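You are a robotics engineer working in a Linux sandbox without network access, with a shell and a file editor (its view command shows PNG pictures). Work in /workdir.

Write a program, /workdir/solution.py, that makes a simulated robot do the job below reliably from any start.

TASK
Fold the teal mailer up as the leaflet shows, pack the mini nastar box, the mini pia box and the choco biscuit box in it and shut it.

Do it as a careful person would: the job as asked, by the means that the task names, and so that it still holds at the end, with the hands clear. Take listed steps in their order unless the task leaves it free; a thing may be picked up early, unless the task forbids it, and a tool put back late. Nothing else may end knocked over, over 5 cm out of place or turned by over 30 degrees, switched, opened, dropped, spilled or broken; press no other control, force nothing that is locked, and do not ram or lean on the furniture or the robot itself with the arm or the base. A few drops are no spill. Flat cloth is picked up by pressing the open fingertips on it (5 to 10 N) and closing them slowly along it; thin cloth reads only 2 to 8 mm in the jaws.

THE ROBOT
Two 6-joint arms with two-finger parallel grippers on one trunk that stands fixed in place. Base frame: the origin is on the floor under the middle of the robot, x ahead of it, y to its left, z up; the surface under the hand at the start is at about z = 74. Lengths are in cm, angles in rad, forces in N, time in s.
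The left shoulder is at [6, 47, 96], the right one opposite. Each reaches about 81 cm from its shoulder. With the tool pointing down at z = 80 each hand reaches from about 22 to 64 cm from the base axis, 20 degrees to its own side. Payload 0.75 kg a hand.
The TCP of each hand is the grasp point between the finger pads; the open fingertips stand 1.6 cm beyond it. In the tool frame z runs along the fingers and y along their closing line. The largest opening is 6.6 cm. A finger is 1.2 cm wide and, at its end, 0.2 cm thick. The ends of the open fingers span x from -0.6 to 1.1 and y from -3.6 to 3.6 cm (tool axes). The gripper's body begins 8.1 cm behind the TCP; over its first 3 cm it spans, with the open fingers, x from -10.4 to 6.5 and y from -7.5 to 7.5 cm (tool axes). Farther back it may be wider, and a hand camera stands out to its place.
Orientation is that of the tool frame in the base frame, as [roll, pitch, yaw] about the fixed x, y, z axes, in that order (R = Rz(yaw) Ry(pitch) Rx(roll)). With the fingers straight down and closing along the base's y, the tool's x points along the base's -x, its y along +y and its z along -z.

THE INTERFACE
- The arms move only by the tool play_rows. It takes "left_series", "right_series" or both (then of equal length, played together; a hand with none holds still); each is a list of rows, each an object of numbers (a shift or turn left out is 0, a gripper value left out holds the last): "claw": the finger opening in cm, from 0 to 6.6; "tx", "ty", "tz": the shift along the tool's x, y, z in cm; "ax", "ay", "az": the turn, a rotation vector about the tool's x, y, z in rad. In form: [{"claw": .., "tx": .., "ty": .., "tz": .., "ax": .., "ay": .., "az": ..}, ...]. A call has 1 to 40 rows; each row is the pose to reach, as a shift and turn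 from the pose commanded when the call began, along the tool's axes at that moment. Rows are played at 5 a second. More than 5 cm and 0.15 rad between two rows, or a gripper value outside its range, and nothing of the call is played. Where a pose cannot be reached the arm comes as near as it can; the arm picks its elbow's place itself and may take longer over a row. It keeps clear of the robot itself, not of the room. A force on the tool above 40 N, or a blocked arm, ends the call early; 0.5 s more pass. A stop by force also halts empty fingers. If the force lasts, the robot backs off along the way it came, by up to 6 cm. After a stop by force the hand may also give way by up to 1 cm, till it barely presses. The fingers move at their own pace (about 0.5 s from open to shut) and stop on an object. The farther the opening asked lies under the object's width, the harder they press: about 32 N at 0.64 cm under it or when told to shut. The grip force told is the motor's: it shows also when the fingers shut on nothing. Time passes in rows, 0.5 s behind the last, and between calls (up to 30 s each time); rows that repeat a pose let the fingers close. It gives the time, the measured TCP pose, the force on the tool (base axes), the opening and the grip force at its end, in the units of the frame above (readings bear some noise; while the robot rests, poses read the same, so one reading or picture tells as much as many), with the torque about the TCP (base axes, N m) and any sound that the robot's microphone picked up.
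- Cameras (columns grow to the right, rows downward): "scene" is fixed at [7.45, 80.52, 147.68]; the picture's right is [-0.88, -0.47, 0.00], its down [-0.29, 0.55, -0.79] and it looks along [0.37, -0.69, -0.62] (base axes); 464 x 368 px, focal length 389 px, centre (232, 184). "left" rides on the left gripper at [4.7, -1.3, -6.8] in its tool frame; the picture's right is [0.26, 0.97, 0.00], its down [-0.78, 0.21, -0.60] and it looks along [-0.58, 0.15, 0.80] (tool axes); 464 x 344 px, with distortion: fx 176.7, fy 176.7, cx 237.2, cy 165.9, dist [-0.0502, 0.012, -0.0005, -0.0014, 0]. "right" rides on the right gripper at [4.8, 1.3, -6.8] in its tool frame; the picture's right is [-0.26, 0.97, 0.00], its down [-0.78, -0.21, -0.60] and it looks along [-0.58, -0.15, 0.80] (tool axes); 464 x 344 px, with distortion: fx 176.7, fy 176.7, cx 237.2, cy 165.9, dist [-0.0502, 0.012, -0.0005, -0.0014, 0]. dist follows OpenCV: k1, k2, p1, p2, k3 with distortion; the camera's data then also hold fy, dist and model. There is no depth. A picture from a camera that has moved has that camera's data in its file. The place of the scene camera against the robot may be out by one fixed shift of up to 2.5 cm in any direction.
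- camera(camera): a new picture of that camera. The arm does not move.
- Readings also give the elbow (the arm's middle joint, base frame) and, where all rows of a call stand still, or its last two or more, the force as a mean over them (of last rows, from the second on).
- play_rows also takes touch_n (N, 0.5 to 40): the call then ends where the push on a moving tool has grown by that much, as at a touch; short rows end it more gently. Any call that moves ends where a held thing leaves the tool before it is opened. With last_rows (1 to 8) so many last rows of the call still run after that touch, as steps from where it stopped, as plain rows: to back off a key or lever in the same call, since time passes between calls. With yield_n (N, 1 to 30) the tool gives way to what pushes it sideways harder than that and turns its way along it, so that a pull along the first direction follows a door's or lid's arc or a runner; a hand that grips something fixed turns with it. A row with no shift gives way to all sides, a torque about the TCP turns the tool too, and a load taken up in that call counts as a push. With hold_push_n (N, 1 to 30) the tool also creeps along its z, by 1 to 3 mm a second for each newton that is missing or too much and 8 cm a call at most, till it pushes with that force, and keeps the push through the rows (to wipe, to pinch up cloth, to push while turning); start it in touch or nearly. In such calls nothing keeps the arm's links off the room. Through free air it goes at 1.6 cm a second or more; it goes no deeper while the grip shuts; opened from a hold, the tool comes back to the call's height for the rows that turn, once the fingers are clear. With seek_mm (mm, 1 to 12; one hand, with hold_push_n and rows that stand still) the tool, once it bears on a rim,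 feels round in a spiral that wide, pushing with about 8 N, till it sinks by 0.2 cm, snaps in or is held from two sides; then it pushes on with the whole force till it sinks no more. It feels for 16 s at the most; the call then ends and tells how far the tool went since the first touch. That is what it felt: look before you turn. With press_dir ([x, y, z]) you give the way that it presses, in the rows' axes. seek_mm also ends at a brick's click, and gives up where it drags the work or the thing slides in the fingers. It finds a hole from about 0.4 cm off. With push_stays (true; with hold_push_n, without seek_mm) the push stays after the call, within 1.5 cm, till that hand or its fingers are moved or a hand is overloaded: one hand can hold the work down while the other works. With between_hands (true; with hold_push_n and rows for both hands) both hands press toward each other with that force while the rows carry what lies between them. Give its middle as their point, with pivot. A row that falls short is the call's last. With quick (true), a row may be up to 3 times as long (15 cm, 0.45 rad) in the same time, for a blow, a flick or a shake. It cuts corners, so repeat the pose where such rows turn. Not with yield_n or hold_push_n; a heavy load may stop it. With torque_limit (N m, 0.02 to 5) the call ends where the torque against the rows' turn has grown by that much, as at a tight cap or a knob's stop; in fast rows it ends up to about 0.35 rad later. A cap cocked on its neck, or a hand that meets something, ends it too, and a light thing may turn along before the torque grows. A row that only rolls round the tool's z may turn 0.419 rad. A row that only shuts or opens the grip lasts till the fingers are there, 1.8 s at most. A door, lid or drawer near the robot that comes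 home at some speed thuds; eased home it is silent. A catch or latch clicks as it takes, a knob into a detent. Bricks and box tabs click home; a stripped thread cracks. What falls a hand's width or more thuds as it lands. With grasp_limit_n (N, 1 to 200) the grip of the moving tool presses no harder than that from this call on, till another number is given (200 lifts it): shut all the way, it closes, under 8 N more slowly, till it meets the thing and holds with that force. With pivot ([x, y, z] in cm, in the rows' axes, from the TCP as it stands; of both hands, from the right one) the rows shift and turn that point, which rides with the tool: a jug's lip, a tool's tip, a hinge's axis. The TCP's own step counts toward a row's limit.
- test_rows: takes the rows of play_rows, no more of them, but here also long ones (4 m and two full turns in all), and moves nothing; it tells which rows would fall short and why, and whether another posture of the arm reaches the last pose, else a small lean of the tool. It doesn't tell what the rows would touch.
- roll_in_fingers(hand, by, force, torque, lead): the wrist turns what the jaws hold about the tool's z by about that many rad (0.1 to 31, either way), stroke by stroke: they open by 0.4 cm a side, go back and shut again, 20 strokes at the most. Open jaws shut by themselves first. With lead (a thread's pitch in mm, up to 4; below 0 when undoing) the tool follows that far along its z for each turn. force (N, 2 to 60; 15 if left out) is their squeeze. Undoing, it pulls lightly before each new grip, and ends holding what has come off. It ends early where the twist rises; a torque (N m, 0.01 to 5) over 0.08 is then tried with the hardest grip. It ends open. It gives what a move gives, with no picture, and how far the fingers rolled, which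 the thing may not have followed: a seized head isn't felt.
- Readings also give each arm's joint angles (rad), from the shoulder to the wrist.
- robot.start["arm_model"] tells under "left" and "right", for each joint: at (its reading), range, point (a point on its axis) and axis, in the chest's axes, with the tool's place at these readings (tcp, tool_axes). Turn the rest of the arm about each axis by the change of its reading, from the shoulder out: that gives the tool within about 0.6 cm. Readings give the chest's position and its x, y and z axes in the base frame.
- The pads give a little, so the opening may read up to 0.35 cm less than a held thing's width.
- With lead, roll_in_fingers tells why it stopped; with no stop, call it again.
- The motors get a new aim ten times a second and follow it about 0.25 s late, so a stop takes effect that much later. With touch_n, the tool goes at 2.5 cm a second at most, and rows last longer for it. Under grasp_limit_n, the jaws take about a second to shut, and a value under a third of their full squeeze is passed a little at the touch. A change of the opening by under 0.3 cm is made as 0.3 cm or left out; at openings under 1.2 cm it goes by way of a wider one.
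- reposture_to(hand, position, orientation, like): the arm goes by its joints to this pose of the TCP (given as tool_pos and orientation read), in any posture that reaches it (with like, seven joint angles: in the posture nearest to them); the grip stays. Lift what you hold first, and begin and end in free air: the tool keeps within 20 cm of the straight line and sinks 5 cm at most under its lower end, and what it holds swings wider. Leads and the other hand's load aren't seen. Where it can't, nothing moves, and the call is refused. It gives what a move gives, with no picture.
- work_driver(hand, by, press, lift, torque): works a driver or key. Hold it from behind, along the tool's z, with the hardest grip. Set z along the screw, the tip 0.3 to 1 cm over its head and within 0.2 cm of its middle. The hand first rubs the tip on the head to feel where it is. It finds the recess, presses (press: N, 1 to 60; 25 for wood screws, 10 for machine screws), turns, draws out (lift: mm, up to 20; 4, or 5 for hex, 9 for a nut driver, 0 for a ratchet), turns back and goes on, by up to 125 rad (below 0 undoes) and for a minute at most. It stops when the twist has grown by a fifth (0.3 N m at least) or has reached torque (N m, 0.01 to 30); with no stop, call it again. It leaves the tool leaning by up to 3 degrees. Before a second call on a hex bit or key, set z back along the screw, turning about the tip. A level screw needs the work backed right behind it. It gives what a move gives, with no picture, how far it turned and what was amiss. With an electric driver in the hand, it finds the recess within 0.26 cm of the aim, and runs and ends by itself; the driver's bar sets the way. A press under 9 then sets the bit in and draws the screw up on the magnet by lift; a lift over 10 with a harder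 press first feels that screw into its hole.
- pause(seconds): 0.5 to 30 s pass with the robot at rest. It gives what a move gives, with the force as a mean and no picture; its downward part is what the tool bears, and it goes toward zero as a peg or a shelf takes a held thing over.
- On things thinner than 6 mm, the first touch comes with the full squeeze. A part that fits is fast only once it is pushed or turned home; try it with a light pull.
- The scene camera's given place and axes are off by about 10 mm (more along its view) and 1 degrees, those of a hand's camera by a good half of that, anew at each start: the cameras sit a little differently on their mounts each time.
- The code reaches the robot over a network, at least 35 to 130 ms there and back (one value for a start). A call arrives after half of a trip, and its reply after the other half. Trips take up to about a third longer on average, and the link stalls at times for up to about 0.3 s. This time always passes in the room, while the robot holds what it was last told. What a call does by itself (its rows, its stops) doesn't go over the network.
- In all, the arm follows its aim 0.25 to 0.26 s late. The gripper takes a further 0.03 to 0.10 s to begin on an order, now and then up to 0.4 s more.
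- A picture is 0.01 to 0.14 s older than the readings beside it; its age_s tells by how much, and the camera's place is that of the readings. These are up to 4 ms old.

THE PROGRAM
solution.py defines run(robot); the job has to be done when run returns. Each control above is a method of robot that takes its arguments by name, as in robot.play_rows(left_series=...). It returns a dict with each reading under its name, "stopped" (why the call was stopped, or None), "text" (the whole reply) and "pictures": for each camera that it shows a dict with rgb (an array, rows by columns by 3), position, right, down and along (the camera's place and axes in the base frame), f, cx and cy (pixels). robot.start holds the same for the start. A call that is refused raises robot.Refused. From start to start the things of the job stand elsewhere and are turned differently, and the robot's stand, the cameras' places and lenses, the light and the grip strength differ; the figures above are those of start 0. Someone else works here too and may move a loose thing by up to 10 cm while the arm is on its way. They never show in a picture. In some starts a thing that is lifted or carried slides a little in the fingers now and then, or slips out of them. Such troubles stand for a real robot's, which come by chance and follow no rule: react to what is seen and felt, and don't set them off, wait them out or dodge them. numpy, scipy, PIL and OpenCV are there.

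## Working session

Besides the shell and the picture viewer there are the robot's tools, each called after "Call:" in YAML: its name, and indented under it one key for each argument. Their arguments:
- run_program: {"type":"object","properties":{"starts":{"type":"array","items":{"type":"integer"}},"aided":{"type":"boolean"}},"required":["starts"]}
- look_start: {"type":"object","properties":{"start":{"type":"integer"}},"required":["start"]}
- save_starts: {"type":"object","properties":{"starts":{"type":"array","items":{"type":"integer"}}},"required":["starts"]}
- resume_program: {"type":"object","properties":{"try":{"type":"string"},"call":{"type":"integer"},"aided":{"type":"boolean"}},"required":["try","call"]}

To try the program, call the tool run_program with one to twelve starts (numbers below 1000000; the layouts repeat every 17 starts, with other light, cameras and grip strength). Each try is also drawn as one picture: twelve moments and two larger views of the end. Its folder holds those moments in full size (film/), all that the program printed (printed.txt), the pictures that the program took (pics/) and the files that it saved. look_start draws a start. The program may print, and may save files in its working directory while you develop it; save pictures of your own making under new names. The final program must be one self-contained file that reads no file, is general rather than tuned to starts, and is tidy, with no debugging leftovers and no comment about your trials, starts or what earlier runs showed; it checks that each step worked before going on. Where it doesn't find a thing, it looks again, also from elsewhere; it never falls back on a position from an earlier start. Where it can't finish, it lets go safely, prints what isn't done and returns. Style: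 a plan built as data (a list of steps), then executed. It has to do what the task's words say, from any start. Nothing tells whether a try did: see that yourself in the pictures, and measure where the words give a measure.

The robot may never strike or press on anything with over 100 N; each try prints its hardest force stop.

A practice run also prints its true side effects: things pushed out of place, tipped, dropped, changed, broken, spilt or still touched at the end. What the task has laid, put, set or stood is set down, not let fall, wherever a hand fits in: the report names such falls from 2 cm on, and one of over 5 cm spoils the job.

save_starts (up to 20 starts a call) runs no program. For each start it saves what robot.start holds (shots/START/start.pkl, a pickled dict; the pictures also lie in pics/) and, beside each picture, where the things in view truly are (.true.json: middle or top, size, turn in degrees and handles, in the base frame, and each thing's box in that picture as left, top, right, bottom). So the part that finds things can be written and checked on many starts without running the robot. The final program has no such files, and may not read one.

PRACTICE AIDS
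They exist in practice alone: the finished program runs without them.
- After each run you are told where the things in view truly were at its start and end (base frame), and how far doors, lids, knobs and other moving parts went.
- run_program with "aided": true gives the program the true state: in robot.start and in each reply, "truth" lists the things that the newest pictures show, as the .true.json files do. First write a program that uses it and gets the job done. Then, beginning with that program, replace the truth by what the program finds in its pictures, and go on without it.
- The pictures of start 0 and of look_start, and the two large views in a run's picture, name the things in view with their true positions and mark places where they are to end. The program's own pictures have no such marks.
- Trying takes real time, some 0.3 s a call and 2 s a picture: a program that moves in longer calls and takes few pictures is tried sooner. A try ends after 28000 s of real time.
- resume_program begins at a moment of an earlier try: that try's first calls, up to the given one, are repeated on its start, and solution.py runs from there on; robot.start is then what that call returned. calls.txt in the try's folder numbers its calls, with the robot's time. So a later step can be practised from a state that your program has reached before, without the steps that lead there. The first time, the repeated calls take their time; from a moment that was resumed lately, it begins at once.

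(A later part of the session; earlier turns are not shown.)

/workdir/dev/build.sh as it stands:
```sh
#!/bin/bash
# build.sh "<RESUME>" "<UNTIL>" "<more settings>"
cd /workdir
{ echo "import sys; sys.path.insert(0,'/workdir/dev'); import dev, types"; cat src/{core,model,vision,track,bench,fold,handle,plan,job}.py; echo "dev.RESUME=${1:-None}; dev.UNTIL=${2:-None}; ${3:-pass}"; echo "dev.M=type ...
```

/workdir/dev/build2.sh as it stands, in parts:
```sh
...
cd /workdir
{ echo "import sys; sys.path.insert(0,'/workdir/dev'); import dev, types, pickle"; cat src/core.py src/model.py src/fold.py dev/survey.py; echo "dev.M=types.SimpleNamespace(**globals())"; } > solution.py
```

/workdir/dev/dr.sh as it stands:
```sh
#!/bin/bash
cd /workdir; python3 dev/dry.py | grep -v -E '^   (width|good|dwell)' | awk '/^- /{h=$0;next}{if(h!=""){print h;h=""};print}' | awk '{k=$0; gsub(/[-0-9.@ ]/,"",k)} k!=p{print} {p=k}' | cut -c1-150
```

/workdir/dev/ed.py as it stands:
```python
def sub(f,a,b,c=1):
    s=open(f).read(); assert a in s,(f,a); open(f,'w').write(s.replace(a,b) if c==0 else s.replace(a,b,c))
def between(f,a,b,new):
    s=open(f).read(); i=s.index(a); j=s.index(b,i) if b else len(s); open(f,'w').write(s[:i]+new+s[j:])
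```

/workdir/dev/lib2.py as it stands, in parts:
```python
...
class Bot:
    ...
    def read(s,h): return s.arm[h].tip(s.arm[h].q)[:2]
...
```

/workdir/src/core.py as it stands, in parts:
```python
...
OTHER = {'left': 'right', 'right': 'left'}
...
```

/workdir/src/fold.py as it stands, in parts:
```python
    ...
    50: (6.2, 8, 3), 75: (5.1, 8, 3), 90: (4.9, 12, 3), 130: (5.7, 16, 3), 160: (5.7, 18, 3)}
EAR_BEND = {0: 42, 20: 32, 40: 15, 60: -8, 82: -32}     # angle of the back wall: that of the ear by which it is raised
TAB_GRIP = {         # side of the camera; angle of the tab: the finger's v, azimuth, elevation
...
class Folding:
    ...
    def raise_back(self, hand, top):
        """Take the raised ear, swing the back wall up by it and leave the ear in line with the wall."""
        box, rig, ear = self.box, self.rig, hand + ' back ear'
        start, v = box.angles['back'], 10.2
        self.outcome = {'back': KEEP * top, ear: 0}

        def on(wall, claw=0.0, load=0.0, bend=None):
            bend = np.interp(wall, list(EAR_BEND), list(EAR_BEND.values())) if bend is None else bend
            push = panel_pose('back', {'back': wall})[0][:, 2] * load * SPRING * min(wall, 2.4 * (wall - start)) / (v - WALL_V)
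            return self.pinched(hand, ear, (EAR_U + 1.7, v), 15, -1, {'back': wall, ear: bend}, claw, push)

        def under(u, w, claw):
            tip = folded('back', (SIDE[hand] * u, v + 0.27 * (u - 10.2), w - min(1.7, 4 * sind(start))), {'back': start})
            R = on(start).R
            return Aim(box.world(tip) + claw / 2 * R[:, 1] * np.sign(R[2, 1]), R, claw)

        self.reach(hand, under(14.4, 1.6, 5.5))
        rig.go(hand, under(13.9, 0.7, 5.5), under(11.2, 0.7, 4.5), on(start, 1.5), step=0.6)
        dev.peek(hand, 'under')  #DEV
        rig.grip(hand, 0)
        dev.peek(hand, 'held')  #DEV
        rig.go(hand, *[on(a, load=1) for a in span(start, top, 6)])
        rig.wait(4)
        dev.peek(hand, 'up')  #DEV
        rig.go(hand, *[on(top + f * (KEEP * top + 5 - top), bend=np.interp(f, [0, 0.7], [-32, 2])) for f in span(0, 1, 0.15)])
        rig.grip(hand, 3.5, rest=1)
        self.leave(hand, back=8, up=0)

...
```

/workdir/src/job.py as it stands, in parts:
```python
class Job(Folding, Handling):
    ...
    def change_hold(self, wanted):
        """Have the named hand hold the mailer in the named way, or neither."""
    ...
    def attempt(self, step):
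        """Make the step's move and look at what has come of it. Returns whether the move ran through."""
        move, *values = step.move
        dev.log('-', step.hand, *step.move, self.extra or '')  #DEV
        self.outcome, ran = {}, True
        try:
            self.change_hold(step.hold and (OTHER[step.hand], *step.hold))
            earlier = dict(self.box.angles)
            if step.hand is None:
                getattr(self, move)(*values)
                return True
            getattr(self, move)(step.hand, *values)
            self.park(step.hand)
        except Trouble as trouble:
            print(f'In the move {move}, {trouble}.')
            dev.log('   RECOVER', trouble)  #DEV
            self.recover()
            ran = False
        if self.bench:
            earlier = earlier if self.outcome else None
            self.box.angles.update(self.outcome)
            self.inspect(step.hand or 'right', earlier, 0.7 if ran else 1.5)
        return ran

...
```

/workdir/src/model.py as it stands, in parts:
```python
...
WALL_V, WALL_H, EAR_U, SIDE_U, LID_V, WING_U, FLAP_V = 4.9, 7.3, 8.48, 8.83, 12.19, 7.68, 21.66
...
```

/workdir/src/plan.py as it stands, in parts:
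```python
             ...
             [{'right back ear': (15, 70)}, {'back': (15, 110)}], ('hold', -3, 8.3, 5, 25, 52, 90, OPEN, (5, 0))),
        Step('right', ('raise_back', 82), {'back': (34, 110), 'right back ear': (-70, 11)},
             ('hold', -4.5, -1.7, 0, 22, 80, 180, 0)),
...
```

```bash
cd /workdir && python3 - <<'P'
exec(open('dev/ed.py').read())
f='src/job.py'
sub(f,"""        self.outcome, ran = {}, True
        try:
            self.change_hold(step.hold and (OTHER[step.hand], *step.hold))
            earlier = dict(self.box.angles)
            if step.hand is None:
                getattr(self, move)(*values)
                return True
""","""        self.outcome, earlier, ran = {}, None, True
        try:
            self.change_hold(step.hold and (OTHER[step.hand], *step.hold))
            if step.hand is None:
                getattr(self, move)(*values)
                return True
            earlier = dict(self.box.angles)
""")
sub(f,"            earlier = earlier if self.outcome else None\n","")
P
dev/build.sh; (S=8 D=a dev/dr.sh > /tmp/a.txt &  S=11 D=b dev/dr.sh > /tmp/b.txt; wait); cat /tmp/a.txt; echo; cat /tmp/b.txt
```

```text
- None survey 
workplace [ 37.3  -1.  -90. ]
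- None clear_away 
   carry right [ 62.7 -31.  -67. ] 0 (array([ 60., -38.,  30.]), 0.95) 180
   carry left [ 47.4  26.8 -14. ] 0 (array([48., 34.,  0.]), 0.95) 0
- None clear_away 1
   carry right [ 60. -38.  30.] 0 (array([ 60., -40.,  30.]), 0.95) 0
- None drag 
   drag right 11 (10.7, 8.4, 0.3) 0 [ 37.3  -1.  -91. ]
- right raise_back 82 
   CLOSE r [9.9 6.5 5.3] 29 table:-0.5@20
- left roll_side 
   CLOSE l [-8.5 -0.4  1.8] 6 body-left inner:0.2@0
- right roll_side 
   CLOSE r [ 8.5 -0.4  1.8] 6 body-right inner:0.3@0
- None pack mini nastar box 
   carry left [48. 34.  0.] 0 (array([ 37.3,  -1. , -91. ]), 2.45) 180
   CLOSE l [-0.  -0.   2.5] 12 body-lid:0.2@10
- None pack mini pia box 
   carry right [ 35.8 -47.8 -49. ] 0 (array([ 37.3,  -1. , -91. ]), 2.95) 0
   CLOSE r [-0. -0.  3.] 12 body-lid:0.4@10
- None pack choco biscuit box 
   carry right [ 60. -40.  30.] 0 (array([ 37.3,  -1. , -91. ]), 4.55) 180
- right tuck 
 dry time 1089.2999999999988

- None survey 
workplace [  37.3   -6.  -100. ]
- None clear_away 
   carry right [ 47.6 -32.3 196. ] 0 (array([ 56., -36.,   0.]), 0.95) 180
- None drag 
   drag right 11 (10.7, 8.4, 0.3) 0 [  37.3   -6.  -101. ]
- None calibrate 
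   skipped left 10 0 9
- right pry front (2.2, -12.2) (0, -1) (1, 0) 1 {'front': 88} 3.8 
   CLOSE r [ 2.  -1.7  7.1] 40 j5:0.3@6
- right pry right back ear (12.86, 8.6) (1, 0) (0, -1) 1 {'right back ear': 48} 2.5 
   ease 1
- right raise_back 82 
   CLOSE r [9.9 6.5 5.3] 29 table:-0.5@20
- right crease_tab front ear 158 
   CLOSE r [11.1 -7.9  3.5] 7 j5:0.3@6
- left roll_side 
   CLOSE l [-8.5 -0.4  1.8] 6 body-left inner:0.2@0
- right roll_side 
   CLOSE r [ 8.5 -0.4  1.8] 6 body-right inner:0.3@0
- None pack mini nastar box 
   carry left [ 23.  33. 139.] -24 (array([  37.3,   -6. , -101. ]), 2.45) 0
   CLOSE l [0.  0.  2.5] 12 body-lid:0.1@10
- None pack mini pia box 
   carry right [ 38.1 -44.8 -52. ] 0 (array([  37.3,   -6. , -101. ]), 2.95) 0
   CLOSE r [0. 0. 3.] 12 body-lid:0.4@10
- None pack choco biscuit box 
   carry right [ 56. -36.   0.] 0 (array([  37.3,   -6. , -101. ]), 4.55) 0
- right tuck 
 dry time 1017.599999999999
```

```bash
cd /workdir && python3 - <<'P'
exec(open('dev/ed.py').read())
f='src/fold.py'
sub(f,"{0: 42, 20: 32, 40: 15, 60: -8, 82: -32}","{0: 42, 20: 34, 45: 18, 68: -5, 84: -32}")
sub(f,"(EAR_U + 1.7, v), 15, -1","(EAR_U + 1.7, v), 18, -1")
sub(f,"v + 0.27 * (u - 10.2)","v + 0.3 * (u - 10.2)")
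sub(f,"np.interp(f, [0, 0.7], [-32, 2])","np.interp(f, [0, 0.5, 1], [-32, 0, 6])")
sub('src/plan.py',"('raise_back', 82)","('raise_back', 84)")
P
dev/build.sh None "'stand the front wall up'"; S=11 D=b TH=1.2 dev/dr.sh | grep -A8 raise_back
```

```text
- right raise_back 84 
   CLOSE r [ 9.7 10.2  1.3] 10 table:1.2@8
   CLOSE r [9.9 6.3 5.3] 29 fing-right back ear:1.2@4 table:0.7@24
   CLOSE r [10.2  7.8  4.6] 12 table:0.9@2 fing-right back ear:1.2@0
   CLOSE r [10.2  7.8  4.6] 2 table:1.1@0
- right crease_back 156 -68 
   CLOSE r [ 6.5 11.6  8. ] 4 fing-right wing:1.0@0
   CLOSE r [ 6.5 -1.7  6.1] 20 fing-right wing:0.7@0 other-left wing:0.7@14
   CLOSE r [ 6.5  5.5 10. ] 13 other-left wing:0.6@4 fing-right wing:0.7@0
```

```bash
cd /workdir && dev/build.sh None None "dev.FIX=True; dev.PEEK=True"
```

```text
(no output)
```

Call:
run_program:
  starts: [5,0,11,8]
  aided: true

```text
start 5: the program ran to its end; ended at 945 s after 416 calls; force stops 0; side effects: post box front is still touched; post box left roll is still touched; picture: runs/048_start5/film.png
truly, at the start (base frame, cm): teal mailer middle [34.9, 5.8, 74.1], turned -82.0 degrees; mini nastar box middle [22.4, 25.3, 74.8], turned 104.0 degrees; teal mailer inside top [35.2, 5.9, 74.3], turned -82.0 degrees; mini pia box middle [34.4, -26.7, 74.8], turned 109.0 degrees; choco biscuit box middle [61.8, -10.9, 74.8], turned -160.0 degrees; teal mailer left back ear middle [41.6, 17.5, 74.1], turned to 0.0 degrees (shut 90.0, open 0.0); teal mailer left outer wall middle [33.1, 18.2, 74.1], turned to -0.0 degrees (shut 90.0, open 0.0); teal mailer left wall top middle [32.5, 22.1, 74.1], turned to 0.0 degrees (shut 90.0, open 0.0); teal mailer back wall middle [43.3, 7.0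, 74.1], turned to -0.0 degrees (shut 90.0, open 0.0); teal mailer left inner wall middle [32.0, 26.0, 74.1], turned to 0.0 degrees (shut 90.0, open 0.0); teal mailer left lid wing middle [50.0, 18.4, 74.1], turned to 0.0 degrees (shut 90.0, open 0.0); teal mailer left front ear middle [25.0, 15.1, 74.1], turned to -0.0 degrees (shut 90.0, open 0.0); teal mailer right wall top middle [37.2, -10.5, 74.1], turned to 0.0 degrees (shut 90.0, open 0.0); teal mailer right inner wall middle [37.8, -14.4, 74.1], turned to 0.0 degrees (shut 90.0, open 0.0); teal mailer right outer wall middle [36.6, -6.6, 74.1], turned to -0.0 degrees (shut 90.0, open 0.0); teal mailer right front ear middle [28.1, -5.9, 74.1], turned to -0.0 degrees (shut 90.0, open 0.0)
truly, at the end (base frame, cm): teal mailer middle [37.5, -1.1, 74.1], turned -90.0 degrees; mini nastar box middle [27.0, 38.0, 74.8], turned 89.0 degrees; teal mailer inside top [37.9, -1.1, 74.3], turned -90.0 degrees; mini pia box middle [34.5, -40.2, 74.8], turned 120.0 degrees; choco biscuit box middle [56.8, -28.0, 74.8], turned 89.0 degrees; teal mailer front wall middle [32.6, -1.1, 77.8], turned to 89.8 degrees (shut 90.0, open 0.0); teal mailer left wall top middle [37.5, 7.4, 81.4], turned to 94.9 degrees (shut 90.0, open 0.0); teal mailer left inner wall middle [37.5, 7.0, 77.8], turned to 84.5 degrees (shut 90.0, open 0.0); teal mailer left outer wall middle [37.5, 7.8, 77.8], turned to 89.6 degrees (shut 90.0, open 0.0); teal mailer left back ear middle [40.3, 7.4, 77.7], turned to 89.4 degrees (shut 90.0, open 0.0); teal mailer back wall middle [42.4, -1.1, 77.8], turned to 88.8 degrees (shut 90.0, open 0.0); teal mailer right front ear middle [34.7, -9.4, 77.7], turned to 93.9 degrees (shut 90.0, open 0.0);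 teal mailer lid middle [45.5, -1.2, 85.2], turned to -37.5 degrees (shut 90.0, open 0.0); teal mailer left lid wing middle [45.4, 9.2, 85.1], turned to 1.2 degrees (shut 90.0, open 0.0); teal mailer right inner wall middle [37.3, -21.2, 75.7], turned to 2.6 degrees (shut 90.0, open 0.0); teal mailer right back ear middle [40.2, -9.4, 77.7], turned to 96.7 degrees (shut 90.0, open 0.0)
truly, parts that move: teal mailer left back ear turns from 90 (shut) to 0 (open) degrees: 0 at the start, -74.2 to 160.4 on the way, 89.4 at the end; teal mailer left outer wall turns from 90 (shut) to 0 (open) degrees: -0 at the start, -0.1 to 90.4 on the way, 89.6 at the end; teal mailer left wall top turns from 90 (shut) to 0 (open) degrees: 0 at the start, 0 to 95 on the way, 94.9 at the end; teal mailer back wall turns from 90 (shut) to 0 (open) degrees: -0 at the start, -0 to 95.9 on the way, 88.8 at the end; teal mailer left inner wall turns from 90 (shut) to 0 (open) degrees: 0 at the start, 0 to 109.6 on the way, 84.5 at the end; teal mailer left lid wing turns from 90 (shut) to 0 (open) degrees: 0 at the start, 0 to 6.5 on the way, 1.2 at the end; teal mailer left front ear turns from 90 (shut) to 0 (open) degrees: -0 at the start, -36 to 159.4 on the way, 89.4 at the end; teal mailer right wall top turns from 90 (shut) to 0 (open) degrees: 0 at the start, -0.2 to 38.8 on the way, 18.6 at the end
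Could not roll the right side wall over the ears: it did not work in 4 tries. Not done: roll the right side wall over the ears; pack the mini nastar box; pack the mini pia box; pack the choco biscuit box; fold the tuck flap; fold the right wing in; fold the left wing in; shut the lid

start 0: the program ran to its end; ended at 607 s after 262 calls; force stops 1, the hardest at 40 N; side effects: none; picture: runs/048_start0/film.png
truly, at the start (base frame, cm): teal mailer middle [29.2, -5.7, 74.1], turned -84.0 degrees; mini nastar box middle [46.1, 26.9, 74.8], turned -18.0 degrees; teal mailer inside top [29.6, -5.6, 74.3], turned -84.0 degrees; mini pia box middle [57.4, -21.1, 74.8], turned -151.0 degrees; choco biscuit box middle [48.9, -38.7, 74.8], turned 165.0 degrees; teal mailer left back ear middle [36.5, 5.8, 74.1], turned to 0.0 degrees (shut 90.0, open 0.0); teal mailer left outer wall middle [28.0, 6.8, 74.1], turned to -0.0 degrees (shut 90.0, open 0.0); teal mailer left wall top middle [27.6, 10.7, 74.1], turned to 0.0 degrees (shut 90.0, open 0.0); teal mailer left inner wall middle [27.2, 14.6, 74.1], turned to 0.0 degrees (shut 90.0, open 0.0); teal mailer left lid wing middle [44.9, 6.3, 74.1], turned to 0.0 degrees (shut 90.0, open 0.0); teal mailer right inner wall middle [31.2, -25.9, 74.1], turned to 0.0 degrees (shut 90.0, open 0.0); teal mailer back wall middle [37.7, -4.8, 74.1], turned to -0.0 degrees (shut 90.0, open 0.0); teal mailer left front ear middle [19.8, 4.1, 74.1], turned to -0.0 degrees (shut 90.0, open 0.0); teal mailer right wall top middle [30.8, -22.1, 74.1], turned to 0.0 degrees (shut 90.0, open 0.0); teal mailer lid middle [46.1, -4.0, 74.1], turned to -0.0 degrees (shut 90.0, open 0.0); teal mailer right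 back ear middle [38.6, -15.4, 74.1], turned to 0.0 degrees (shut 90.0, open 0.0)
truly, at the end (base frame, cm): teal mailer middle [32.4, -5.9, 74.1], turned -136.0 degrees; mini nastar box middle [46.0, 34.0, 74.8], turned -1.0 degrees; teal mailer inside top [32.7, -6.2, 74.3], turned -136.0 degrees; mini pia box middle [57.7, -28.4, 74.8], turned 90.0 degrees; choco biscuit box middle [48.9, -38.7, 74.8], turned 165.0 degrees; teal mailer right lid wing middle [31.8, -20.0, 84.8], turned to 1.4 degrees (shut 90.0, open 0.0); teal mailer tuck flap middle [42.8, -16.5, 91.1], turned to -0.0 degrees (shut 90.0, open 0.0); teal mailer lid middle [39.3, -12.9, 84.9], turned to -23.6 degrees (shut 90.0, open 0.0); teal mailer right back ear middle [29.1, -17.7, 77.4], turned to -7.2 degrees (shut 90.0, open 0.0); teal mailer back wall middle [36.5, -10.1, 77.7], turned to 74.7 degrees (shut 90.0, open 0.0); teal mailer right outer wall middle [23.5, -14.6, 74.1], turned to -0.0 degrees (shut 90.0, open 0.0); teal mailer right wall top middle [20.7, -17.4, 74.2], turned to 0.1 degrees (shut 90.0, open 0.0); teal mailer left front ear middle [35.1, 6.6, 76.9], turned to 0.0 degrees (shut 90.0, open 0.0); teal mailer right inner wall middle [17.9, -20.1, 74.2], turned to -0.0 degrees (shut 90.0, open 0.0); teal mailer left lid wing middle [46.7, -5.6, 84.8], turned to 0.1 degrees (shut 90.0, open 0.0); teal mailer right front ear middle [20.0, -8.4, 77.0], turned to 1.4 degrees (shut 90.0, open 0.0)
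truly, parts that move: teal mailer left back ear turns from 90 (shut) to 0 (open) degrees: 0 at the start, -25.5 to 0 on the way, -7.2 at the end; teal mailer left outer wall turns from 90 (shut) to 0 (open) degrees: -0 at the start, -0.1 to 1.2 on the way, -0 at the end; teal mailer left wall top turns from 90 (shut) to 0 (open) degrees: 0 at the start, 0 to 0.6 on the way, 0.6 at the end; teal mailer left inner wall turns from 90 (shut) to 0 (open) degrees: 0 at the start, 0 to 0 on the way, -0 at the end; teal mailer left lid wing turns from 90 (shut) to 0 (open) degrees: 0 at the start, 0 to 0.1 on the way, 0.1 at the end; teal mailer right inner wall turns from 90 (shut) to 0 (open) degrees: 0 at the start, 0 to 0 on the way, -0 at the end; teal mailer back wall turns from 90 (shut) to 0 (open) degrees: -0 at the start, -0 to 127.9 on the way, 74.7 at the end; teal mailer left front ear turns from 90 (shut) to 0 (open) degrees: -0 at the start, -0 to -0 on the way, 0 at the end
In the move crease_back, the right hand was stopped.
In the move crease_back, a hand cannot reach [28. -8. 79.].
In the move crease_back, a hand cannot reach [ 29. -11.  82.].
In the move crease_back, a hand cannot reach [ 31. -13.  83.].
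Could not stand the back wall up: it did not work in 4 tries. Not done: stand the back wall up; stand the front wall up; fold the right back ear in; fold the right front ear in; fold the left back ear in; fold the left front ear in; roll the left side wall over the ears; roll the right side wall over the ears; pack the mini nastar box; pack the mini pia box; pack the choco biscuit box; fold the tuck flap; fold the right wing in; fold the left wing in; shut the lid

start 11: the program ran to its end; ended at 665 s after 280 calls; force stops 2, the hardest at 40 N; side effects: none; picture: runs/048_start11/film.png
truly, at the start (base frame, cm): teal mailer middle [34.3, -12.2, 74.1], turned -89.0 degrees; mini nastar box middle [23.0, 33.0, 74.8], turned 139.0 degrees; teal mailer inside top [34.7, -12.2, 74.3], turned -89.0 degrees; mini pia box middle [38.1, -44.8, 74.8], turned -52.0 degrees; choco biscuit box middle [47.6, -32.3, 74.8], turned 16.0 degrees; teal mailer left outer wall middle [34.2, 0.3, 74.1], turned to -0.0 degrees (shut 90.0, open 0.0); teal mailer left wall top middle [34.1, 4.3, 74.1], turned to 0.0 degrees (shut 90.0, open 0.0); teal mailer left back ear middle [42.6, -1.4, 74.1], turned to 0.0 degrees (shut 90.0, open 0.0); teal mailer left inner wall middle [34.1, 8.2, 74.1], turned to 0.0 degrees (shut 90.0, open 0.0); teal mailer left front ear middle [25.8, -1.7, 74.1], turned to -0.0 degrees (shut 90.0, open 0.0); teal mailer back wall middle [42.9, -12.1, 74.1], turned to -0.0 degrees (shut 90.0, open 0.0); teal mailer front wall middle [25.8, -12.3, 74.1], turned to -0.0 degrees (shut 90.0, open 0.0); teal mailer left lid wing middle [51.0, -1.6, 74.1], turned to 0.0 degrees (shut 90.0, open 0.0); teal mailer right inner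 wall middle [34.6, -32.6, 74.1], turned to 0.0 degrees (shut 90.0, open 0.0); teal mailer right wall top middle [34.5, -28.7, 74.1], turned to 0.0 degrees (shut 90.0, open 0.0); teal mailer lid middle [51.3, -12.0, 74.1], turned to -0.0 degrees (shut 90.0, open 0.0)
truly, at the end (base frame, cm): teal mailer middle [32.9, -7.7, 74.2], turned -119.0 degrees; mini nastar box middle [23.0, 33.0, 74.8], turned 139.0 degrees; teal mailer inside top [33.3, -7.9, 74.3], turned -119.0 degrees; mini pia box middle [38.1, -44.8, 74.8], turned -52.0 degrees; choco biscuit box middle [55.9, -36.6, 74.8], turned 0.0 degrees; teal mailer right lid wing middle [36.0, -21.0, 85.4], turned to 19.0 degrees (shut 90.0, open 0.0); teal mailer right back ear middle [33.5, -20.1, 77.3], turned to -7.9 degrees (shut 90.0, open 0.0); teal mailer lid middle [41.7, -12.5, 85.1], turned to -6.6 degrees (shut 90.0, open 0.0); teal mailer tuck flap middle [45.0, -14.3, 92.1], turned to 1.0 degrees (shut 90.0, open 0.0); teal mailer right outer wall middle [26.9, -18.6, 74.2], turned to 0.2 degrees (shut 90.0, open 0.0); teal mailer right wall top middle [25.0, -22.1, 74.2], turned to -0.2 degrees (shut 90.0, open 0.0); teal mailer back wall middle [38.5, -10.7, 77.5], turned to 67.7 degrees (shut 90.0, open 0.0); teal mailer right inner wall middle [23.1, -25.5, 74.2], turned to -0.2 degrees (shut 90.0, open 0.0); teal mailer right front ear middle [21.2, -13.3, 76.4], turned to 1.6 degrees (shut 90.0, open 0.0); teal mailer left front ear middle [31.5, 5.3, 76.4], turned to 1.4 degrees (shut 90.0, open 0.0); teal mailer left inner wall middle [42.8, 10.2, 74.2], turned to -0.0 degrees (shut 90.0, open 0.0)
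truly, parts that move: teal mailer left outer wall turns from 90 (shut) to 0 (open) degrees: -0 at the start, -0.1 to 7 on the way, -0 at the end; teal mailer left wall top turns from 90 (shut) to 0 (open) degrees: 0 at the start, 0 to 1.2 on the way, 1.1 at the end; teal mailer left back ear turns from 90 (shut) to 0 (open) degrees: 0 at the start, -27.7 to 0 on the way, -10.5 at the end; teal mailer left inner wall turns from 90 (shut) to 0 (open) degrees: 0 at the start, 0 to 0 on the way, -0 at the end; teal mailer left front ear turns from 90 (shut) to 0 (open) degrees: -0 at the start, -0 to 5.7 on the way, 1.4 at the end; teal mailer back wall turns from 90 (shut) to 0 (open) degrees: -0 at the start, -0 to 128.8 on the way, 67.7 at the end; teal mailer front wall turns from 90 (shut) to 0 (open) degrees: -0 at the start, -0 to 95.4 on the way, 39.1 at the end; teal mailer left lid wing turns from 90 (shut) to 0 (open) degrees: 0 at the start, 0 to 0 on the way, 0 at the end
In the move crease_back, the right hand was stopped.
In the move crease_back, a hand cannot reach [ 27. -12.  80.].
In the move swing_front, the right hand was stopped.
In the move swing_front, the right hand fell short.
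In the move swing_front, the right hand fell short.
In the move swing_front, the right hand fell short.
Could not stand the front wall up: it did not work in 4 tries. Not done: stand the front wall up; fold the right back ear in; fold the right front ear in; fold the left back ear in; fold the left front ear in; roll the left side wall over the ears; roll the right side wall over the ears; pack the mini nastar box; pack the mini pia box; pack the choco biscuit box; fold the tuck flap; fold the right wing in; fold the left wing in; shut the lid

start 8: the program ran to its end; ended at 280 s after 132 calls; force stops 0; side effects: none; picture: runs/048_start8/film.png
truly, at the start (base frame, cm): teal mailer middle [41.4, -25.1, 74.1], turned 18.0 degrees; mini nastar box middle [47.4, 26.8, 74.8], turned -14.0 degrees; teal mailer inside top [41.3, -24.7, 74.3], turned 18.0 degrees; mini pia box middle [35.8, -47.8, 74.8], turned -49.0 degrees; choco biscuit box middle [65.7, -31.0, 74.8], turned -67.0 degrees; teal mailer tuck flap middle [33.7, -1.3, 74.1], turned to -0.0 degrees (shut 90.0, open 0.0); teal mailer lid middle [36.1, -9.0, 74.1], turned to -0.0 degrees (shut 90.0, open 0.0); teal mailer left lid wing middle [26.3, -12.3, 74.1], turned to 0.0 degrees (shut 90.0, open 0.0); teal mailer right lid wing middle [46.0, -5.9, 74.1], turned to 0.0 degrees (shut 90.0, open 0.0); teal mailer left outer wall middle [29.5, -28.9, 74.1], turned to -0.0 degrees (shut 90.0, open 0.0); teal mailer left front ear middle [33.9, -36.3, 74.1], turned to -0.0 degrees (shut 90.0, open 0.0); teal mailer left wall top middle [25.7, -30.2, 74.1], turned to -0.0 degrees (shut 90.0, open 0.0); teal mailer back wall middle [38.7, -16.9, 74.1], turned to -0.0 degrees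 (shut 90.0, open 0.0); teal mailer left inner wall middle [22.0, -31.4, 74.1], turned to -0.0 degrees (shut 90.0, open 0.0); teal mailer front wall middle [44.0, -33.2, 74.1], turned to -0.0 degrees (shut 90.0, open 0.0); teal mailer left back ear middle [28.7, -20.4, 74.1], turned to 0.0 degrees (shut 90.0, open 0.0)
truly, at the end (base frame, cm): teal mailer middle [34.3, -4.7, 74.2], turned -74.0 degrees; mini nastar box middle [48.4, 33.4, 74.8], turned 0.0 degrees; teal mailer inside top [34.7, -4.6, 74.3], turned -74.0 degrees; mini pia box middle [35.8, -47.8, 74.8], turned -49.0 degrees; choco biscuit box middle [60.0, -38.5, 74.8], turned -150.0 degrees; teal mailer right wall top middle [38.8, -20.5, 74.2], turned to 0.0 degrees (shut 90.0, open 0.0); teal mailer right inner wall middle [39.9, -24.3, 74.2], turned to 0.0 degrees (shut 90.0, open 0.0); teal mailer right outer wall middle [37.7, -16.7, 74.2], turned to 0.0 degrees (shut 90.0, open 0.0); teal mailer right front ear middle [29.1, -17.2, 74.2], turned to 0.0 degrees (shut 90.0, open 0.0); teal mailer right back ear middle [45.3, -12.6, 74.1], turned to -0.0 degrees (shut 90.0, open 0.0); teal mailer front wall middle [26.1, -7.0, 74.2], turned to 0.0 degrees (shut 90.0, open 0.0); teal mailer back wall middle [42.5, -2.3, 74.2], turned to -0.0 degrees (shut 90.0, open 0.0); teal mailer right lid wing middle [53.3, -10.0, 74.2], turned to 0.0 degrees (shut 90.0, open 0.0); teal mailer left inner wall middle [28.7, 14.9, 74.2], turned to 0.0 degrees (shut 90.0, open 0.0); teal mailer lid middle [50.6, 0.0, 74.2], turned to 0.0 degrees (shut 90.0, open 0.0); teal mailer left front ear middle [23.3, 3.3, 74.2], turned to 0.0 degrees (shut 90.0, open 0.0)
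truly, parts that move: teal mailer tuck flap turns from 90 (shut) to 0 (open) degrees: -0 at the start, -0 to -0 on the way, 0 at the end; teal mailer lid turns from 90 (shut) to 0 (open) degrees: -0 at the start, -0 to -0 on the way, 0 at the end; teal mailer left lid wing turns from 90 (shut) to 0 (open) degrees: 0 at the start, 0 to 0 on the way, 0 at the end; teal mailer right lid wing turns from 90 (shut) to 0 (open) degrees: 0 at the start, 0 to 0 on the way, 0 at the end; teal mailer left outer wall turns from 90 (shut) to 0 (open) degrees: -0 at the start, -0 to -0 on the way, 0 at the end; teal mailer left front ear turns from 90 (shut) to 0 (open) degrees: -0 at the start, -0 to -0 on the way, 0 at the end; teal mailer left wall top turns from 90 (shut) to 0 (open) degrees: -0 at the start, -0 to -0 on the way, -0 at the end; teal mailer back wall turns from 90 (shut) to 0 (open) degrees: -0 at the start, -0 to -0 on the way, -0 at the end
Could not lay the blank square: it did not work in 4 tries. Not done: lay the blank square; measure the blank; keep the room free; raise the front wall; stand the back wall up; stand the front wall up; fold the right back ear in; fold the right front ear in; fold the left back ear in; fold the left front ear in; roll the left side wall over the ears; roll the right side wall over the ears; pack the mini nastar box; pack the mini pia box; pack the choco biscuit box; fold the tuck flap; fold the right wing in; fold the left wing in; shut the lid
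```

```bash
cd /workdir; cat > dev/ev.sh <<'P'
#!/bin/bash
# ev.sh run start from-pattern [lines] : events
d=$(ls -d /workdir/runs/${1}_start${2}); grep -E -v '^[0-9]+ [lr] \[' $d/log.txt | sed -n "/${3:-.}/,\$p" | sed 's/  */ /g; s/\[ /[/g; s/np.[a-z0-9]*//g' | cut -c1-${5:-130} | head -${4:-80}
P
dev/ev.sh 048 8 'lay the blank' 30; dev/ev.sh 048 0 'lay the blank' 45; dev/ev.sh 048 11 'raise_back' 18
```

```text
== lay the blank square at 187.7
- None drag 
 drag right 11 (10.7, 8.4, 0.3) 0 [37.3 -1. -91. ]
 see 0.93 179 [41.5 -24.6 18.4] [0.1 0.4 0.5]
 see 0.89 303 [33.4 -15. -30. ] [0.2 0.4 0.4]
- None drag 1
 drag right 11 (10.7, 8.4, 0.3) 0 [37.3 -1. -91. ]
 see 0.92 175 [33.3 -15. -30.1] [0.1 0.4 0.3]
 see 0.85 299 [32.1 -11.4 -43.7] [0.2 0.3 0.6]
- None drag 2
 drag right 11 (10.7, 8.4, 0.3) 0 [37.3 -1. -91. ]
 see 0.93 177 [31.9 -11.5 -44. ] [0.1 0.3 0.3]
 see 0.85 314 [32.9 -7.1 -60.7] [0.1 0.3 0.5]
- None drag 3
 drag right 11 (10.7, 8.4, 0.3) 0 [37.3 -1. -91. ]
 see 0.92 177 [32.8 -7.2 -61. ] [-0. 0.3 0.4]
 see 0.88 325 [34.4 -4.2 -73.6] [0.1 0.4 0.5]
TROUBLE it did not work in 4 tries
== end at 279.4
== lay the blank square at 169.0
- None drag 
 drag right 11 (10.7, 8.4, 0.3) 0 [37.3 -1. -91. ]
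 see 0.88 174 [29.4 -5.7 -84. ] [0.3 -0. 0.2]
 see 0.92 335 [35.4 -2.3 -82.8] [0.3 0.1 0.3]
- None drag 1
 drag right 11 (10.7, 8.4, 0.3) 0 [37.3 -1. -91. ]
 see 0.92 170 [35.4 -2.4 -82.8] [0.2 -0. 0.3]
 see 0.93 336 [36.7 -1.7 -88.3] [0.3 0. 0.4]
== measure the blank at 214.4
- None calibrate 
 used 11111111111 [36.8 -1.71 -88.35] 73.69
 see 0.92 358 [36.8 -1.7 -88.4] [0.3 -0. 0.3]
 touch error left 0.06
 touch error right 0.14
 see 0.94 332 [36.8 -1.6 -88.4] [0.4 0.1 0.3]
== keep the room free at 307.8
== raise the front wall at 307.8
- right pry front (2.2, -12.2) (0, -1) (1, 0) 1 {'front': 88} 3.8 
 see 0.93 332 [36.8 -1.7 -88.2] [0.3 0. 0.4]
 peek r pried front=95 [36.5 -1.8 -88.3] 
 see 0.94 359 front=54 [36.8 -1.7 -88.3] [0.3 0.1 0. ]
== stand the back wall up at 349.7
- right pry right back ear (12.86, 8.6) (1, 0) (0, -1) 1 {'right back ear': 48} 2.5 
 see 0.94 375 front=54 [36.7 -1.8 -88.2] [0.3 -0.1 0.1]
 see 0.92 355 front=54 [36.7 -1.6 -88.2] [0.3 0.1 0.2]
 peek r pried rbe=49 [36.4 -1.7 -88.2] 
 see 0.96 372 front=54 rbe=27 [36.8 -1.7 -88.1] [0.4 0.1 0.1]
- right raise_back 84 
 see 0.94 374 front=53 rbe=27 [36.7 -1.9 -87.9] [0.2 -0. 0.3]
 see 0.95 371 front=53 rbe=26 [36.8 -1.7 -87.9] [0.3 0.1 0.3]
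 peek r under front=54 rbe=28 [36.5 -1.8 -88.2] 
 peek r held front=54 rbe=41 [36.5 -1.8 -88.2] 
 peek r up back=84 front=54 rbe=-32 [36.5 -1.8 -88.2] 
 see 0.88 363 front=54 back=41 rbe=-4 [36.8 -1.8 -88. ] [0.3 0. 0.1]
- right crease_back 156 -68 
 see 0.96 363 front=54 back=41 [36.8 -1.8 -87.7] [0.3 -0. 0.4]
 see 0.90 364 front=54 back=41 rbe=-3 [36.9 -1.9 -87.9] [0.3 0. 0.2]
 peek r held back=39 lid=2 rbe=-2 [36.6 -1.9 -88. ] 
 ['stopped in row 2 (right hand): the force on the tool passed its limit at 40 N (the readings are from after the stop); the comma
 RECOVER the right hand was stopped
 see 0.65 281 front=55 back=80 lid=-32 lbe=-25 lw=-5 [32.1 -2.6 -107.3] [0.8 -0.3 1.9] !lid=-26 !lw=0 !rbe=-7
- right crease_back 156 -68 1
 see 0.85 274 front=54 back=75 lid=-29 lbe=-25 rbe=-9 [31.7 -2.3 -109. ] [0.3 0.1 0.2] !lbe=-7
 peek r held back=72 lbe=-7 lid=-26 rbe=-7 rw=1 [31.4 -2.4 -109.1] 
- right raise_back 84 
 see 0.93 374 front=54 rbe=28 [36.2 -6.7 -97.2] [0.1 0.4 0.1]
 see 0.92 365 front=54 rbe=28 [36.3 -6.7 -97.1] [0.2 0.4 0.1]
 peek r under front=54 rbe=29 [36. -7.1 -97.2] 
 peek r held front=54 rbe=41 [36. -7.1 -97.2] 
 peek r up back=83 front=54 rbe=-32 [36. -7.1 -97.2] 
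 see 0.91 346 front=54 back=40 [36.3 -6.7 -97.1] [0.3 0.4 0.2]
- right crease_back 156 -68 
 see 0.98 363 front=54 back=40 [36.3 -6.9 -96.9] [0.2 0.4 0.2]
 see 0.98 352 front=54 back=40 [36.4 -7. -96.9] [0.3 0.3 0. ]
 peek r held back=37 lid=2 rbe=-2 [36.2 -7.3 -96.9] 
 ['stopped in row 2 (right hand): the force on the tool passed its limit at 40 N (the readings are from after the stop); the comma
 RECOVER the right hand was stopped
 see 0.67 300 front=56 back=80 lid=-33 lbe=-4 rw=4 [31.8 -7.4 -118.7] [0.7 -0. 2. ] !lid=-28 !rbe=-7
- right crease_back 156 -68 1
 see 0.96 288 front=54 back=75 lid=-29 lbe=-4 rbe=-8 [31.4 -7.1 -120.6] [0.3 0.3 0.1] !lbe=-8
 peek r held back=71 lbe=-8 lid=-26 rbe=-7 rw=1 [31.1 -7.4 -120.9] 
 RECOVER a hand cannot reach [27. -12. 80.]
```

```bash
cd /workdir && dev/ev.sh 048 5 'lay the blank' 150 120 | grep -v "^==" 
```

```text
- None drag 
 drag right 11 (10.7, 8.4, 0.3) 0 [37.3 -1. -91. ]
 see 0.74 165 [35.9 6.1 -84.5] [0.4 -0.8 2.5]
- None drag 1
 drag right 11 (10.7, 8.4, 0.3) 0 [37.3 -1. -91. ]
 see 0.92 161 [36.2 6.5 -86.1] [0.7 -0.4 1. ]
 see 0.94 331 [38.7 -0.3 -95. ] [1.1 -0.1 0.6]
- None drag 2
 drag right 11 (10.7, 8.4, 0.3) 0 [37.3 -1. -89. ]
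 see 0.92 161 [38.7 -0.3 -95. ] [1. -0.1 0.7]
 see 0.94 326 [37.6 -0.7 -90.5] [1.1 -0.1 0.5]
- None calibrate 
 used 11111111111 [37.7 -0.67 -90.71] 73.73
 see 0.99 351 [37.7 -0.7 -90.7] [1.1 -0.1 0.3]
 touch error left 0.02
 touch error right 0.11
 see 0.94 324 [37.6 -0.7 -90.7] [1.1 -0.1 0.3]
- right pry front (2.2, -12.2) (0, -1) (1, 0) 1 {'front': 88} 3.8 
 see 0.95 324 [37.7 -0.7 -90.7] [1.2 -0.1 0.3]
 peek r pried front=93 [36.5 -0.7 -90.9] 
 see 0.97 331 front=53 [37.7 -0.7 -90.7] [1.2 -0. 0.3]
- right pry right back ear (12.86, 8.6) (1, 0) (0, -1) 1 {'right back ear': 48} 2.5 
 see 0.94 372 front=53 [37.7 -0.8 -90.7] [1.2 -0.1 0.2]
 see 0.94 331 front=52 [37.7 -0.8 -90.6] [1.2 -0. 0.3]
 peek r pried rbe=38 [36.5 -0.7 -90.9] 
 see 0.98 329 front=53 rbe=21 [37.7 -0.8 -90.6] [1.2 -0. 0.3]
- right raise_back 84 
 see 0.94 372 front=53 rbe=21 [37.7 -0.8 -90.6] [1.2 -0.1 0.3]
 see 0.92 329 front=53 rbe=21 [37.7 -0.8 -90.5] [1.2 -0. 0.4]
 peek r under front=52 rbe=29 [36.6 -0.8 -90.9] 
 peek r held front=52 rbe=41 [36.6 -0.8 -90.9] 
 peek r up back=83 front=52 rbe=-32 [36.6 -0.8 -90.8] 
 see 0.95 318 front=53 back=40 rbe=-5 [37.7 -0.8 -90.4] [1.1 -0. 0.4]
- right crease_back 156 -68 
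 see 0.93 364 front=52 back=40 rbe=-4 [37.8 -0.9 -90.3] [1.2 -0. 0.3]
 see 1.00 320 front=53 back=40 rbe=-5 [37.8 -1. -90.4] [1.1 -0. 0.4]
 peek r held back=39 lid=1 rbe=-4 [36.7 -0.9 -90.8] 
 dwell [-0.22 -0.71 -0.64]
 peek r over lbe=-74 lid=-73 rbe=-74 [36.5 -1. -91.2] 
 see 0.93 347 front=53 back=89 lid=-35 lbe=-28 rbe=-40 [37.6 -1. -90.9] [1.1 -0. 0.3] !lbe=-38
- right swing_front 151 
 peek r under back=90 front=52 lbe=-38 [36.5 -1. -91.2] 
 dwell [0.23 -0.09 -0.33]
 peek r up back=90 front=150 lbe=-38 lfe=-36 lid=-36 rbe=-38 rfe=-36 [36.7 -1. -90.7] 
 see 0.99 421 front=89 back=89 lid=-35 lfe=-16 lbe=-38 rfe=-17 rbe=-40 [37.8 -1. -90.2] [1.1 -0. 0.4]
- right crease_tab back ear 158 
 see 0.91 425 front=89 back=89 lid=-35 lfe=-17 lbe=-40 rfe=-16 rbe=-40 [38. -1.1 -90.5] [1.2 -0.1 0.2]
 see 0.90 420 front=89 back=88 lid=-35 lfe=-17 lbe=-40 rfe=-17 rbe=-41 [37.9 -1.1 -90.4] [1.1 -0.1 0.3]
 peek r in back=90 front=90 lbe=-38 lfe=-17 lid=-36 rbe=148 rfe=-17 rw=2 [36.7 -1.1 -91.7] 
 peek r down back=90 front=90 lbe=-38 lfe=-17 lid=-36 rbe=167 rfe=-17 rw=3 [36.7 -1.1 -91.5] 
 see 0.80 426 front=90 back=85 lid=-36 lfe=-17 lbe=-39 rfe=-18 rbe=96 [37.8 -1.1 -91.1] [1.2 -0.1 0.3]
- right crease_tab front ear 158 
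 peek r in back=85 front=90 lbe=-38 lfe=-17 rbe=97 rfe=141 rw=1 [36.7 -1. -90.6] 
 peek r down back=85 front=90 lbe=-38 lfe=-17 rbe=97 rfe=160 [36.9 -0.9 -89.6] 
 see 0.88 454 front=90 back=85 lid=-36 lfe=-17 lbe=-39 rfe=95 rbe=97 [38.1 -0.9 -89.4] [1.2 -0. 0.3]
- left crease_tab back ear 158 
 see 0.85 389 front=90 back=85 lid=-36 lfe=-18 lbe=-40 rfe=95 rbe=97 [38. -0.9 -89.9] [1.2 -0. 0.2]
 see 0.85 389 front=90 back=84 lid=-36 lfe=-18 lbe=-40 rfe=95 rbe=96 [38. -1. -89.7] [1.2 -0.1 0.3]
 peek l in back=85 front=90 lbe=141 lfe=-17 lw=4 lid=-37 rbe=97 rfe=94 [36.8 -1. -90.2] 
 peek l down back=82 front=90 lbe=160 lfe=-17 lw=6 lid=-37 rbe=97 rfe=94 [36.8 -1. -90.2] 
 see 0.85 411 front=90 back=83 lid=-37 lfe=-18 lbe=96 rfe=94 rbe=96 [38. -1.1 -90. ] [1.2 -0.1 0.2]
- left crease_tab front ear 158 
 peek l in back=83 front=90 lbe=94 lfe=143 lw=1 rbe=97 rfe=94 [36.8 -1. -90.2] 
 peek l down back=83 front=90 lbe=94 lfe=159 rbe=97 rfe=94 [36.9 -1.1 -90.8] 
 see 0.87 420 front=89 back=83 lid=-37 lfe=95 lbe=96 rfe=94 rbe=96 [38.1 -1.1 -90.5] [1.2 -0.1 0.2]
- left pry left inner (-23.92, -2) (-1, 0) (0, -1) 1 {'left top': 14, 'left inner': 46} 2.2 
 peek l pried back=83 front=90 lbe=94 lfe=94 li=37 lo=6 lt=16 lw=1 rbe=97 rfe=94 [37. -1.2 -91.2] 
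 see 0.87 420 front=90 back=83 lid=-38 lfe=95 lbe=97 li=27 rfe=94 rbe=96 [38.2 -1.2 -90.8] [1.2 -0. 0.4] !li=18
- left raise_side 
 peek l under back=83 front=90 lbe=94 lfe=94 li=20 lo=30 lt=8 lw=1 rbe=97 rfe=94 [37. -1.2 -91.2] 
 peek l up back=83 front=90 lbe=94 lfe=94 li=19 lo=90 lt=5 rbe=97 rfe=94 [37.2 -1.4 -92.6] 
 see 1.02 392 front=90 back=82 lid=-38 lfe=95 lbe=97 lo=50 li=22 rfe=94 rbe=96 [38.4 -1.5 -92.4] [1.2 -0.1 0.3]
- left roll_side 
 peek l squeezed back=83 front=90 lbe=90 lfe=90 li=110 lo=90 lt=70 lw=1 rbe=97 rfe=94 [37.2 -1.4 -92.3] 
 ['heard: click']
 peek l pressed back=88 front=90 lbe=89 lfe=89 li=99 lo=90 lt=81 lw=1 rbe=97 rfe=94 [37.2 -1.3 -91.7] 
 peek l pressed back=88 front=90 lbe=89 lfe=89 li=84 lo=90 lt=95 lw=1 rbe=97 rfe=94 [37.2 -1.3 -91.7] 
 see 0.81 315 front=89 back=88 lid=-37 rfe=94 rbe=96 [38.4 -1.5 -91.5] [1.2 -0.2 0.3]
- right pry right inner (23.92, -2) (1, 0) (0, -1) 1 {'right top': 14, 'right inner': 46} 2.2 
 see 0.74 410 front=92 back=89 lid=-38 rfe=94 rbe=96 [38.3 -1.3 -91.3] [1.1 -0. 0.4]
 see 0.87 385 front=90 back=89 lid=-38 rfe=95 rbe=96 [38.4 -1.3 -90.9] [1.1 -0. 0.2]
 peek r pried front=90 lbe=89 lfe=89 li=84 lo=90 lt=95 rbe=97 rfe=94 [37.4 -1.2 -90.8] 
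 see 0.87 385 front=90 back=89 lid=-38 rfe=95 rbe=97 rt=5 [38.5 -1.3 -90.7] [1.1 -0.1 0.1]
- right pry right inner (23.92, -2) (1, 0) (0, -1) 1 {'right top': 14, 'right inner': 46} 2.2 1
 peek r pried back=89 front=90 lbe=89 lfe=89 li=84 lo=90 lt=95 rfe=94 ri=13 ro=5 rt=39 [37.5 -1.1 -90. ] 
 see 0.87 386 front=89 back=90 lid=-38 rfe=96 rbe=98 ri=26 [38.7 -1.2 -89.9] [1.2 -0.1 0.1] !ri=3
- right pry right inner (23.92, -2) (1, 0) (0, -1) 1 {'right top': 14, 'right inner': 46} 2.2 2
 peek r pried front=90 lbe=89 lfe=89 li=84 lo=90 lt=95 rbe=97 rfe=94 ri=11 ro=8 rt=37 [37.5 -1.1 -90. ] 
 see 0.77 404 front=88 back=89 lid=-38 rfe=96 rbe=98 ri=26 [38.6 -1.2 -89.7] [1.1 -0.1 0.3] !ri=2
- right pry right inner (23.92, -2) (1, 0) (0, -1) 1 {'right top': 14, 'right inner': 46} 2.2 3
 peek r pried front=90 lbe=89 lfe=89 li=84 lo=90 lt=95 rbe=97 rfe=94 ri=11 ro=8 rt=37 [37.5 -1.1 -90.2] 
 see 0.75 399 front=88 back=89 lid=-38 rfe=97 rbe=98 ri=27 [38.5 -1.3 -90. ] [1. -0.2 0. ] !ri=3
TROUBLE it did not work in 4 tries
```

```bash
cd /workdir && for s in 5 0 11; do echo "#$s"; grep -A32 -m1 -- "- right raise_back" runs/048_start$s/log.txt | grep -E '^[0-9]+ r' | sed -n '5,6p'; grep -A24 -m1 -- "- right crease_back" runs/048_start$s/log.txt | grep -E '^[0-9]+ [rl]' | sed -n '6,13p' | cut -c1-80; done; grep -h "back ear turns\|lid turns" runs/048_start0/* 2>/dev/null | head -0; ls runs/048_start0/film
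```

```text
#5
482 r [9.9 6.3 5.3] e 0.01 0.03 0.20 F 6 -7 6 w 0.18 
490 r [10.2 7.8 4.6] e 0.05 0.19 0.12 F 4 -8 6 w 0.18 
516 l [-14.5 0.8 0.6] e 0.09 0.06 0.02 F -3 -3 30 w 6.57 
519 r [16.2 14.7 8.5] e -0.15 -0.07 -0.26 F 2 -9 5 w 4.99 
521 r [6.5 12.8 6.8] e -0.05 -0.06 -0.23 F 5 -10 5 w 4.99 
523 r [6.5 12.8 6.8] e -0.07 0.05 -0.27 F 1 0 0 w 0.18 
528 r [6.5 -1.7 6.1] e -0.14 0.37 1.51 F 7 2 16 w 0.18 
530 r [6.6 -1.7 5.4] e -0.25 0.12 1.62 F 8 -4 24 w 0.2 
533 r [6.7 -1.7 4.9] e -0.40 -0.21 1.75 F 12 -10 27 w 0.2 
535 r [6.9 -1.4 4.7] e -0.55 -0.74 1.22 F 9 -10 21 w 0.2 
#0
431 r [9.9 6.3 5.3] e 0.17 -0.05 0.09 F 3 -7 4 w 0.18 
439 r [10.2 7.8 4.6] e 0.19 0.03 0.03 F 4 -8 5 w 0.19 
466 l [-14.5 0.8 0.6] e 0.29 0.16 0.08 F 0 4 28 w 6.59 
469 r [16.2 14.7 8.5] e -0.14 -0.14 -0.14 F 0 -8 4 w 4.99 
471 r [6.5 12.7 6.9] e -0.22 0.17 -0.20 F 4 -9 4 w 4.99 
473 r [6.5 12.7 6.9] e -0.25 0.24 -0.19 F -2 7 0 w 0.18 
478 r [6.5 -1.7 6.1] e -0.08 -0.47 1.64 F 7 -4 24 w 0.23 
481 r [6.6 -1.1 5.4] e -0.28 -1.15 2.00 F 2 -1 3 w 0.24 STOP stopped in row 2 (r
482 r [6.3 -2.3 7.4] e 0.04 0.09 -0.17 F 0 -0 2 w 3.05 
484 r [12.2 -2.0 9.7] e 0.02 -0.17 -0.31 F -2 4 -7 w 3.05 
#11
431 r [9.9 6.3 5.3] e 0.00 0.09 0.25 F 5 -4 7 w 0.2 
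439 r [10.2 7.8 4.6] e -0.04 0.30 0.13 F 2 -6 4 w 0.2 
467 l [-14.5 0.8 0.6] e 0.27 0.12 0.01 F -2 1 30 w 6.6 
470 r [16.2 14.8 8.4] e 0.01 -0.06 -0.11 F 0 -6 3 w 4.99 
472 r [6.5 12.8 6.7] e -0.11 0.27 -0.22 F 3 -5 4 w 4.99 
473 r [6.5 12.8 6.7] e -0.12 0.32 -0.21 F -2 5 -0 w 0.2 
479 r [6.5 -1.7 6.1] e -0.05 -0.32 1.49 F 11 -3 28 w 0.23 
481 r [6.5 -1.3 5.4] e -0.08 -0.95 1.78 F 4 0 2 w 0.24 STOP stopped in row 2 (ri
482 r [6.4 -2.2 7.2] e 0.01 0.05 -0.06 F 1 0 1 w 3.04 
484 r [12.3 -2.0 9.5] e 0.00 -0.34 -0.34 F -2 3 -6 w 3.04 
00_0s.png
01_30s.png
02_57s.png
03_97s.png
04_121s.png
05_152s.png
06_197s.png
07_256s.png
08_315s.png
09_416s.png
10_515s.png
11_607s.png
```

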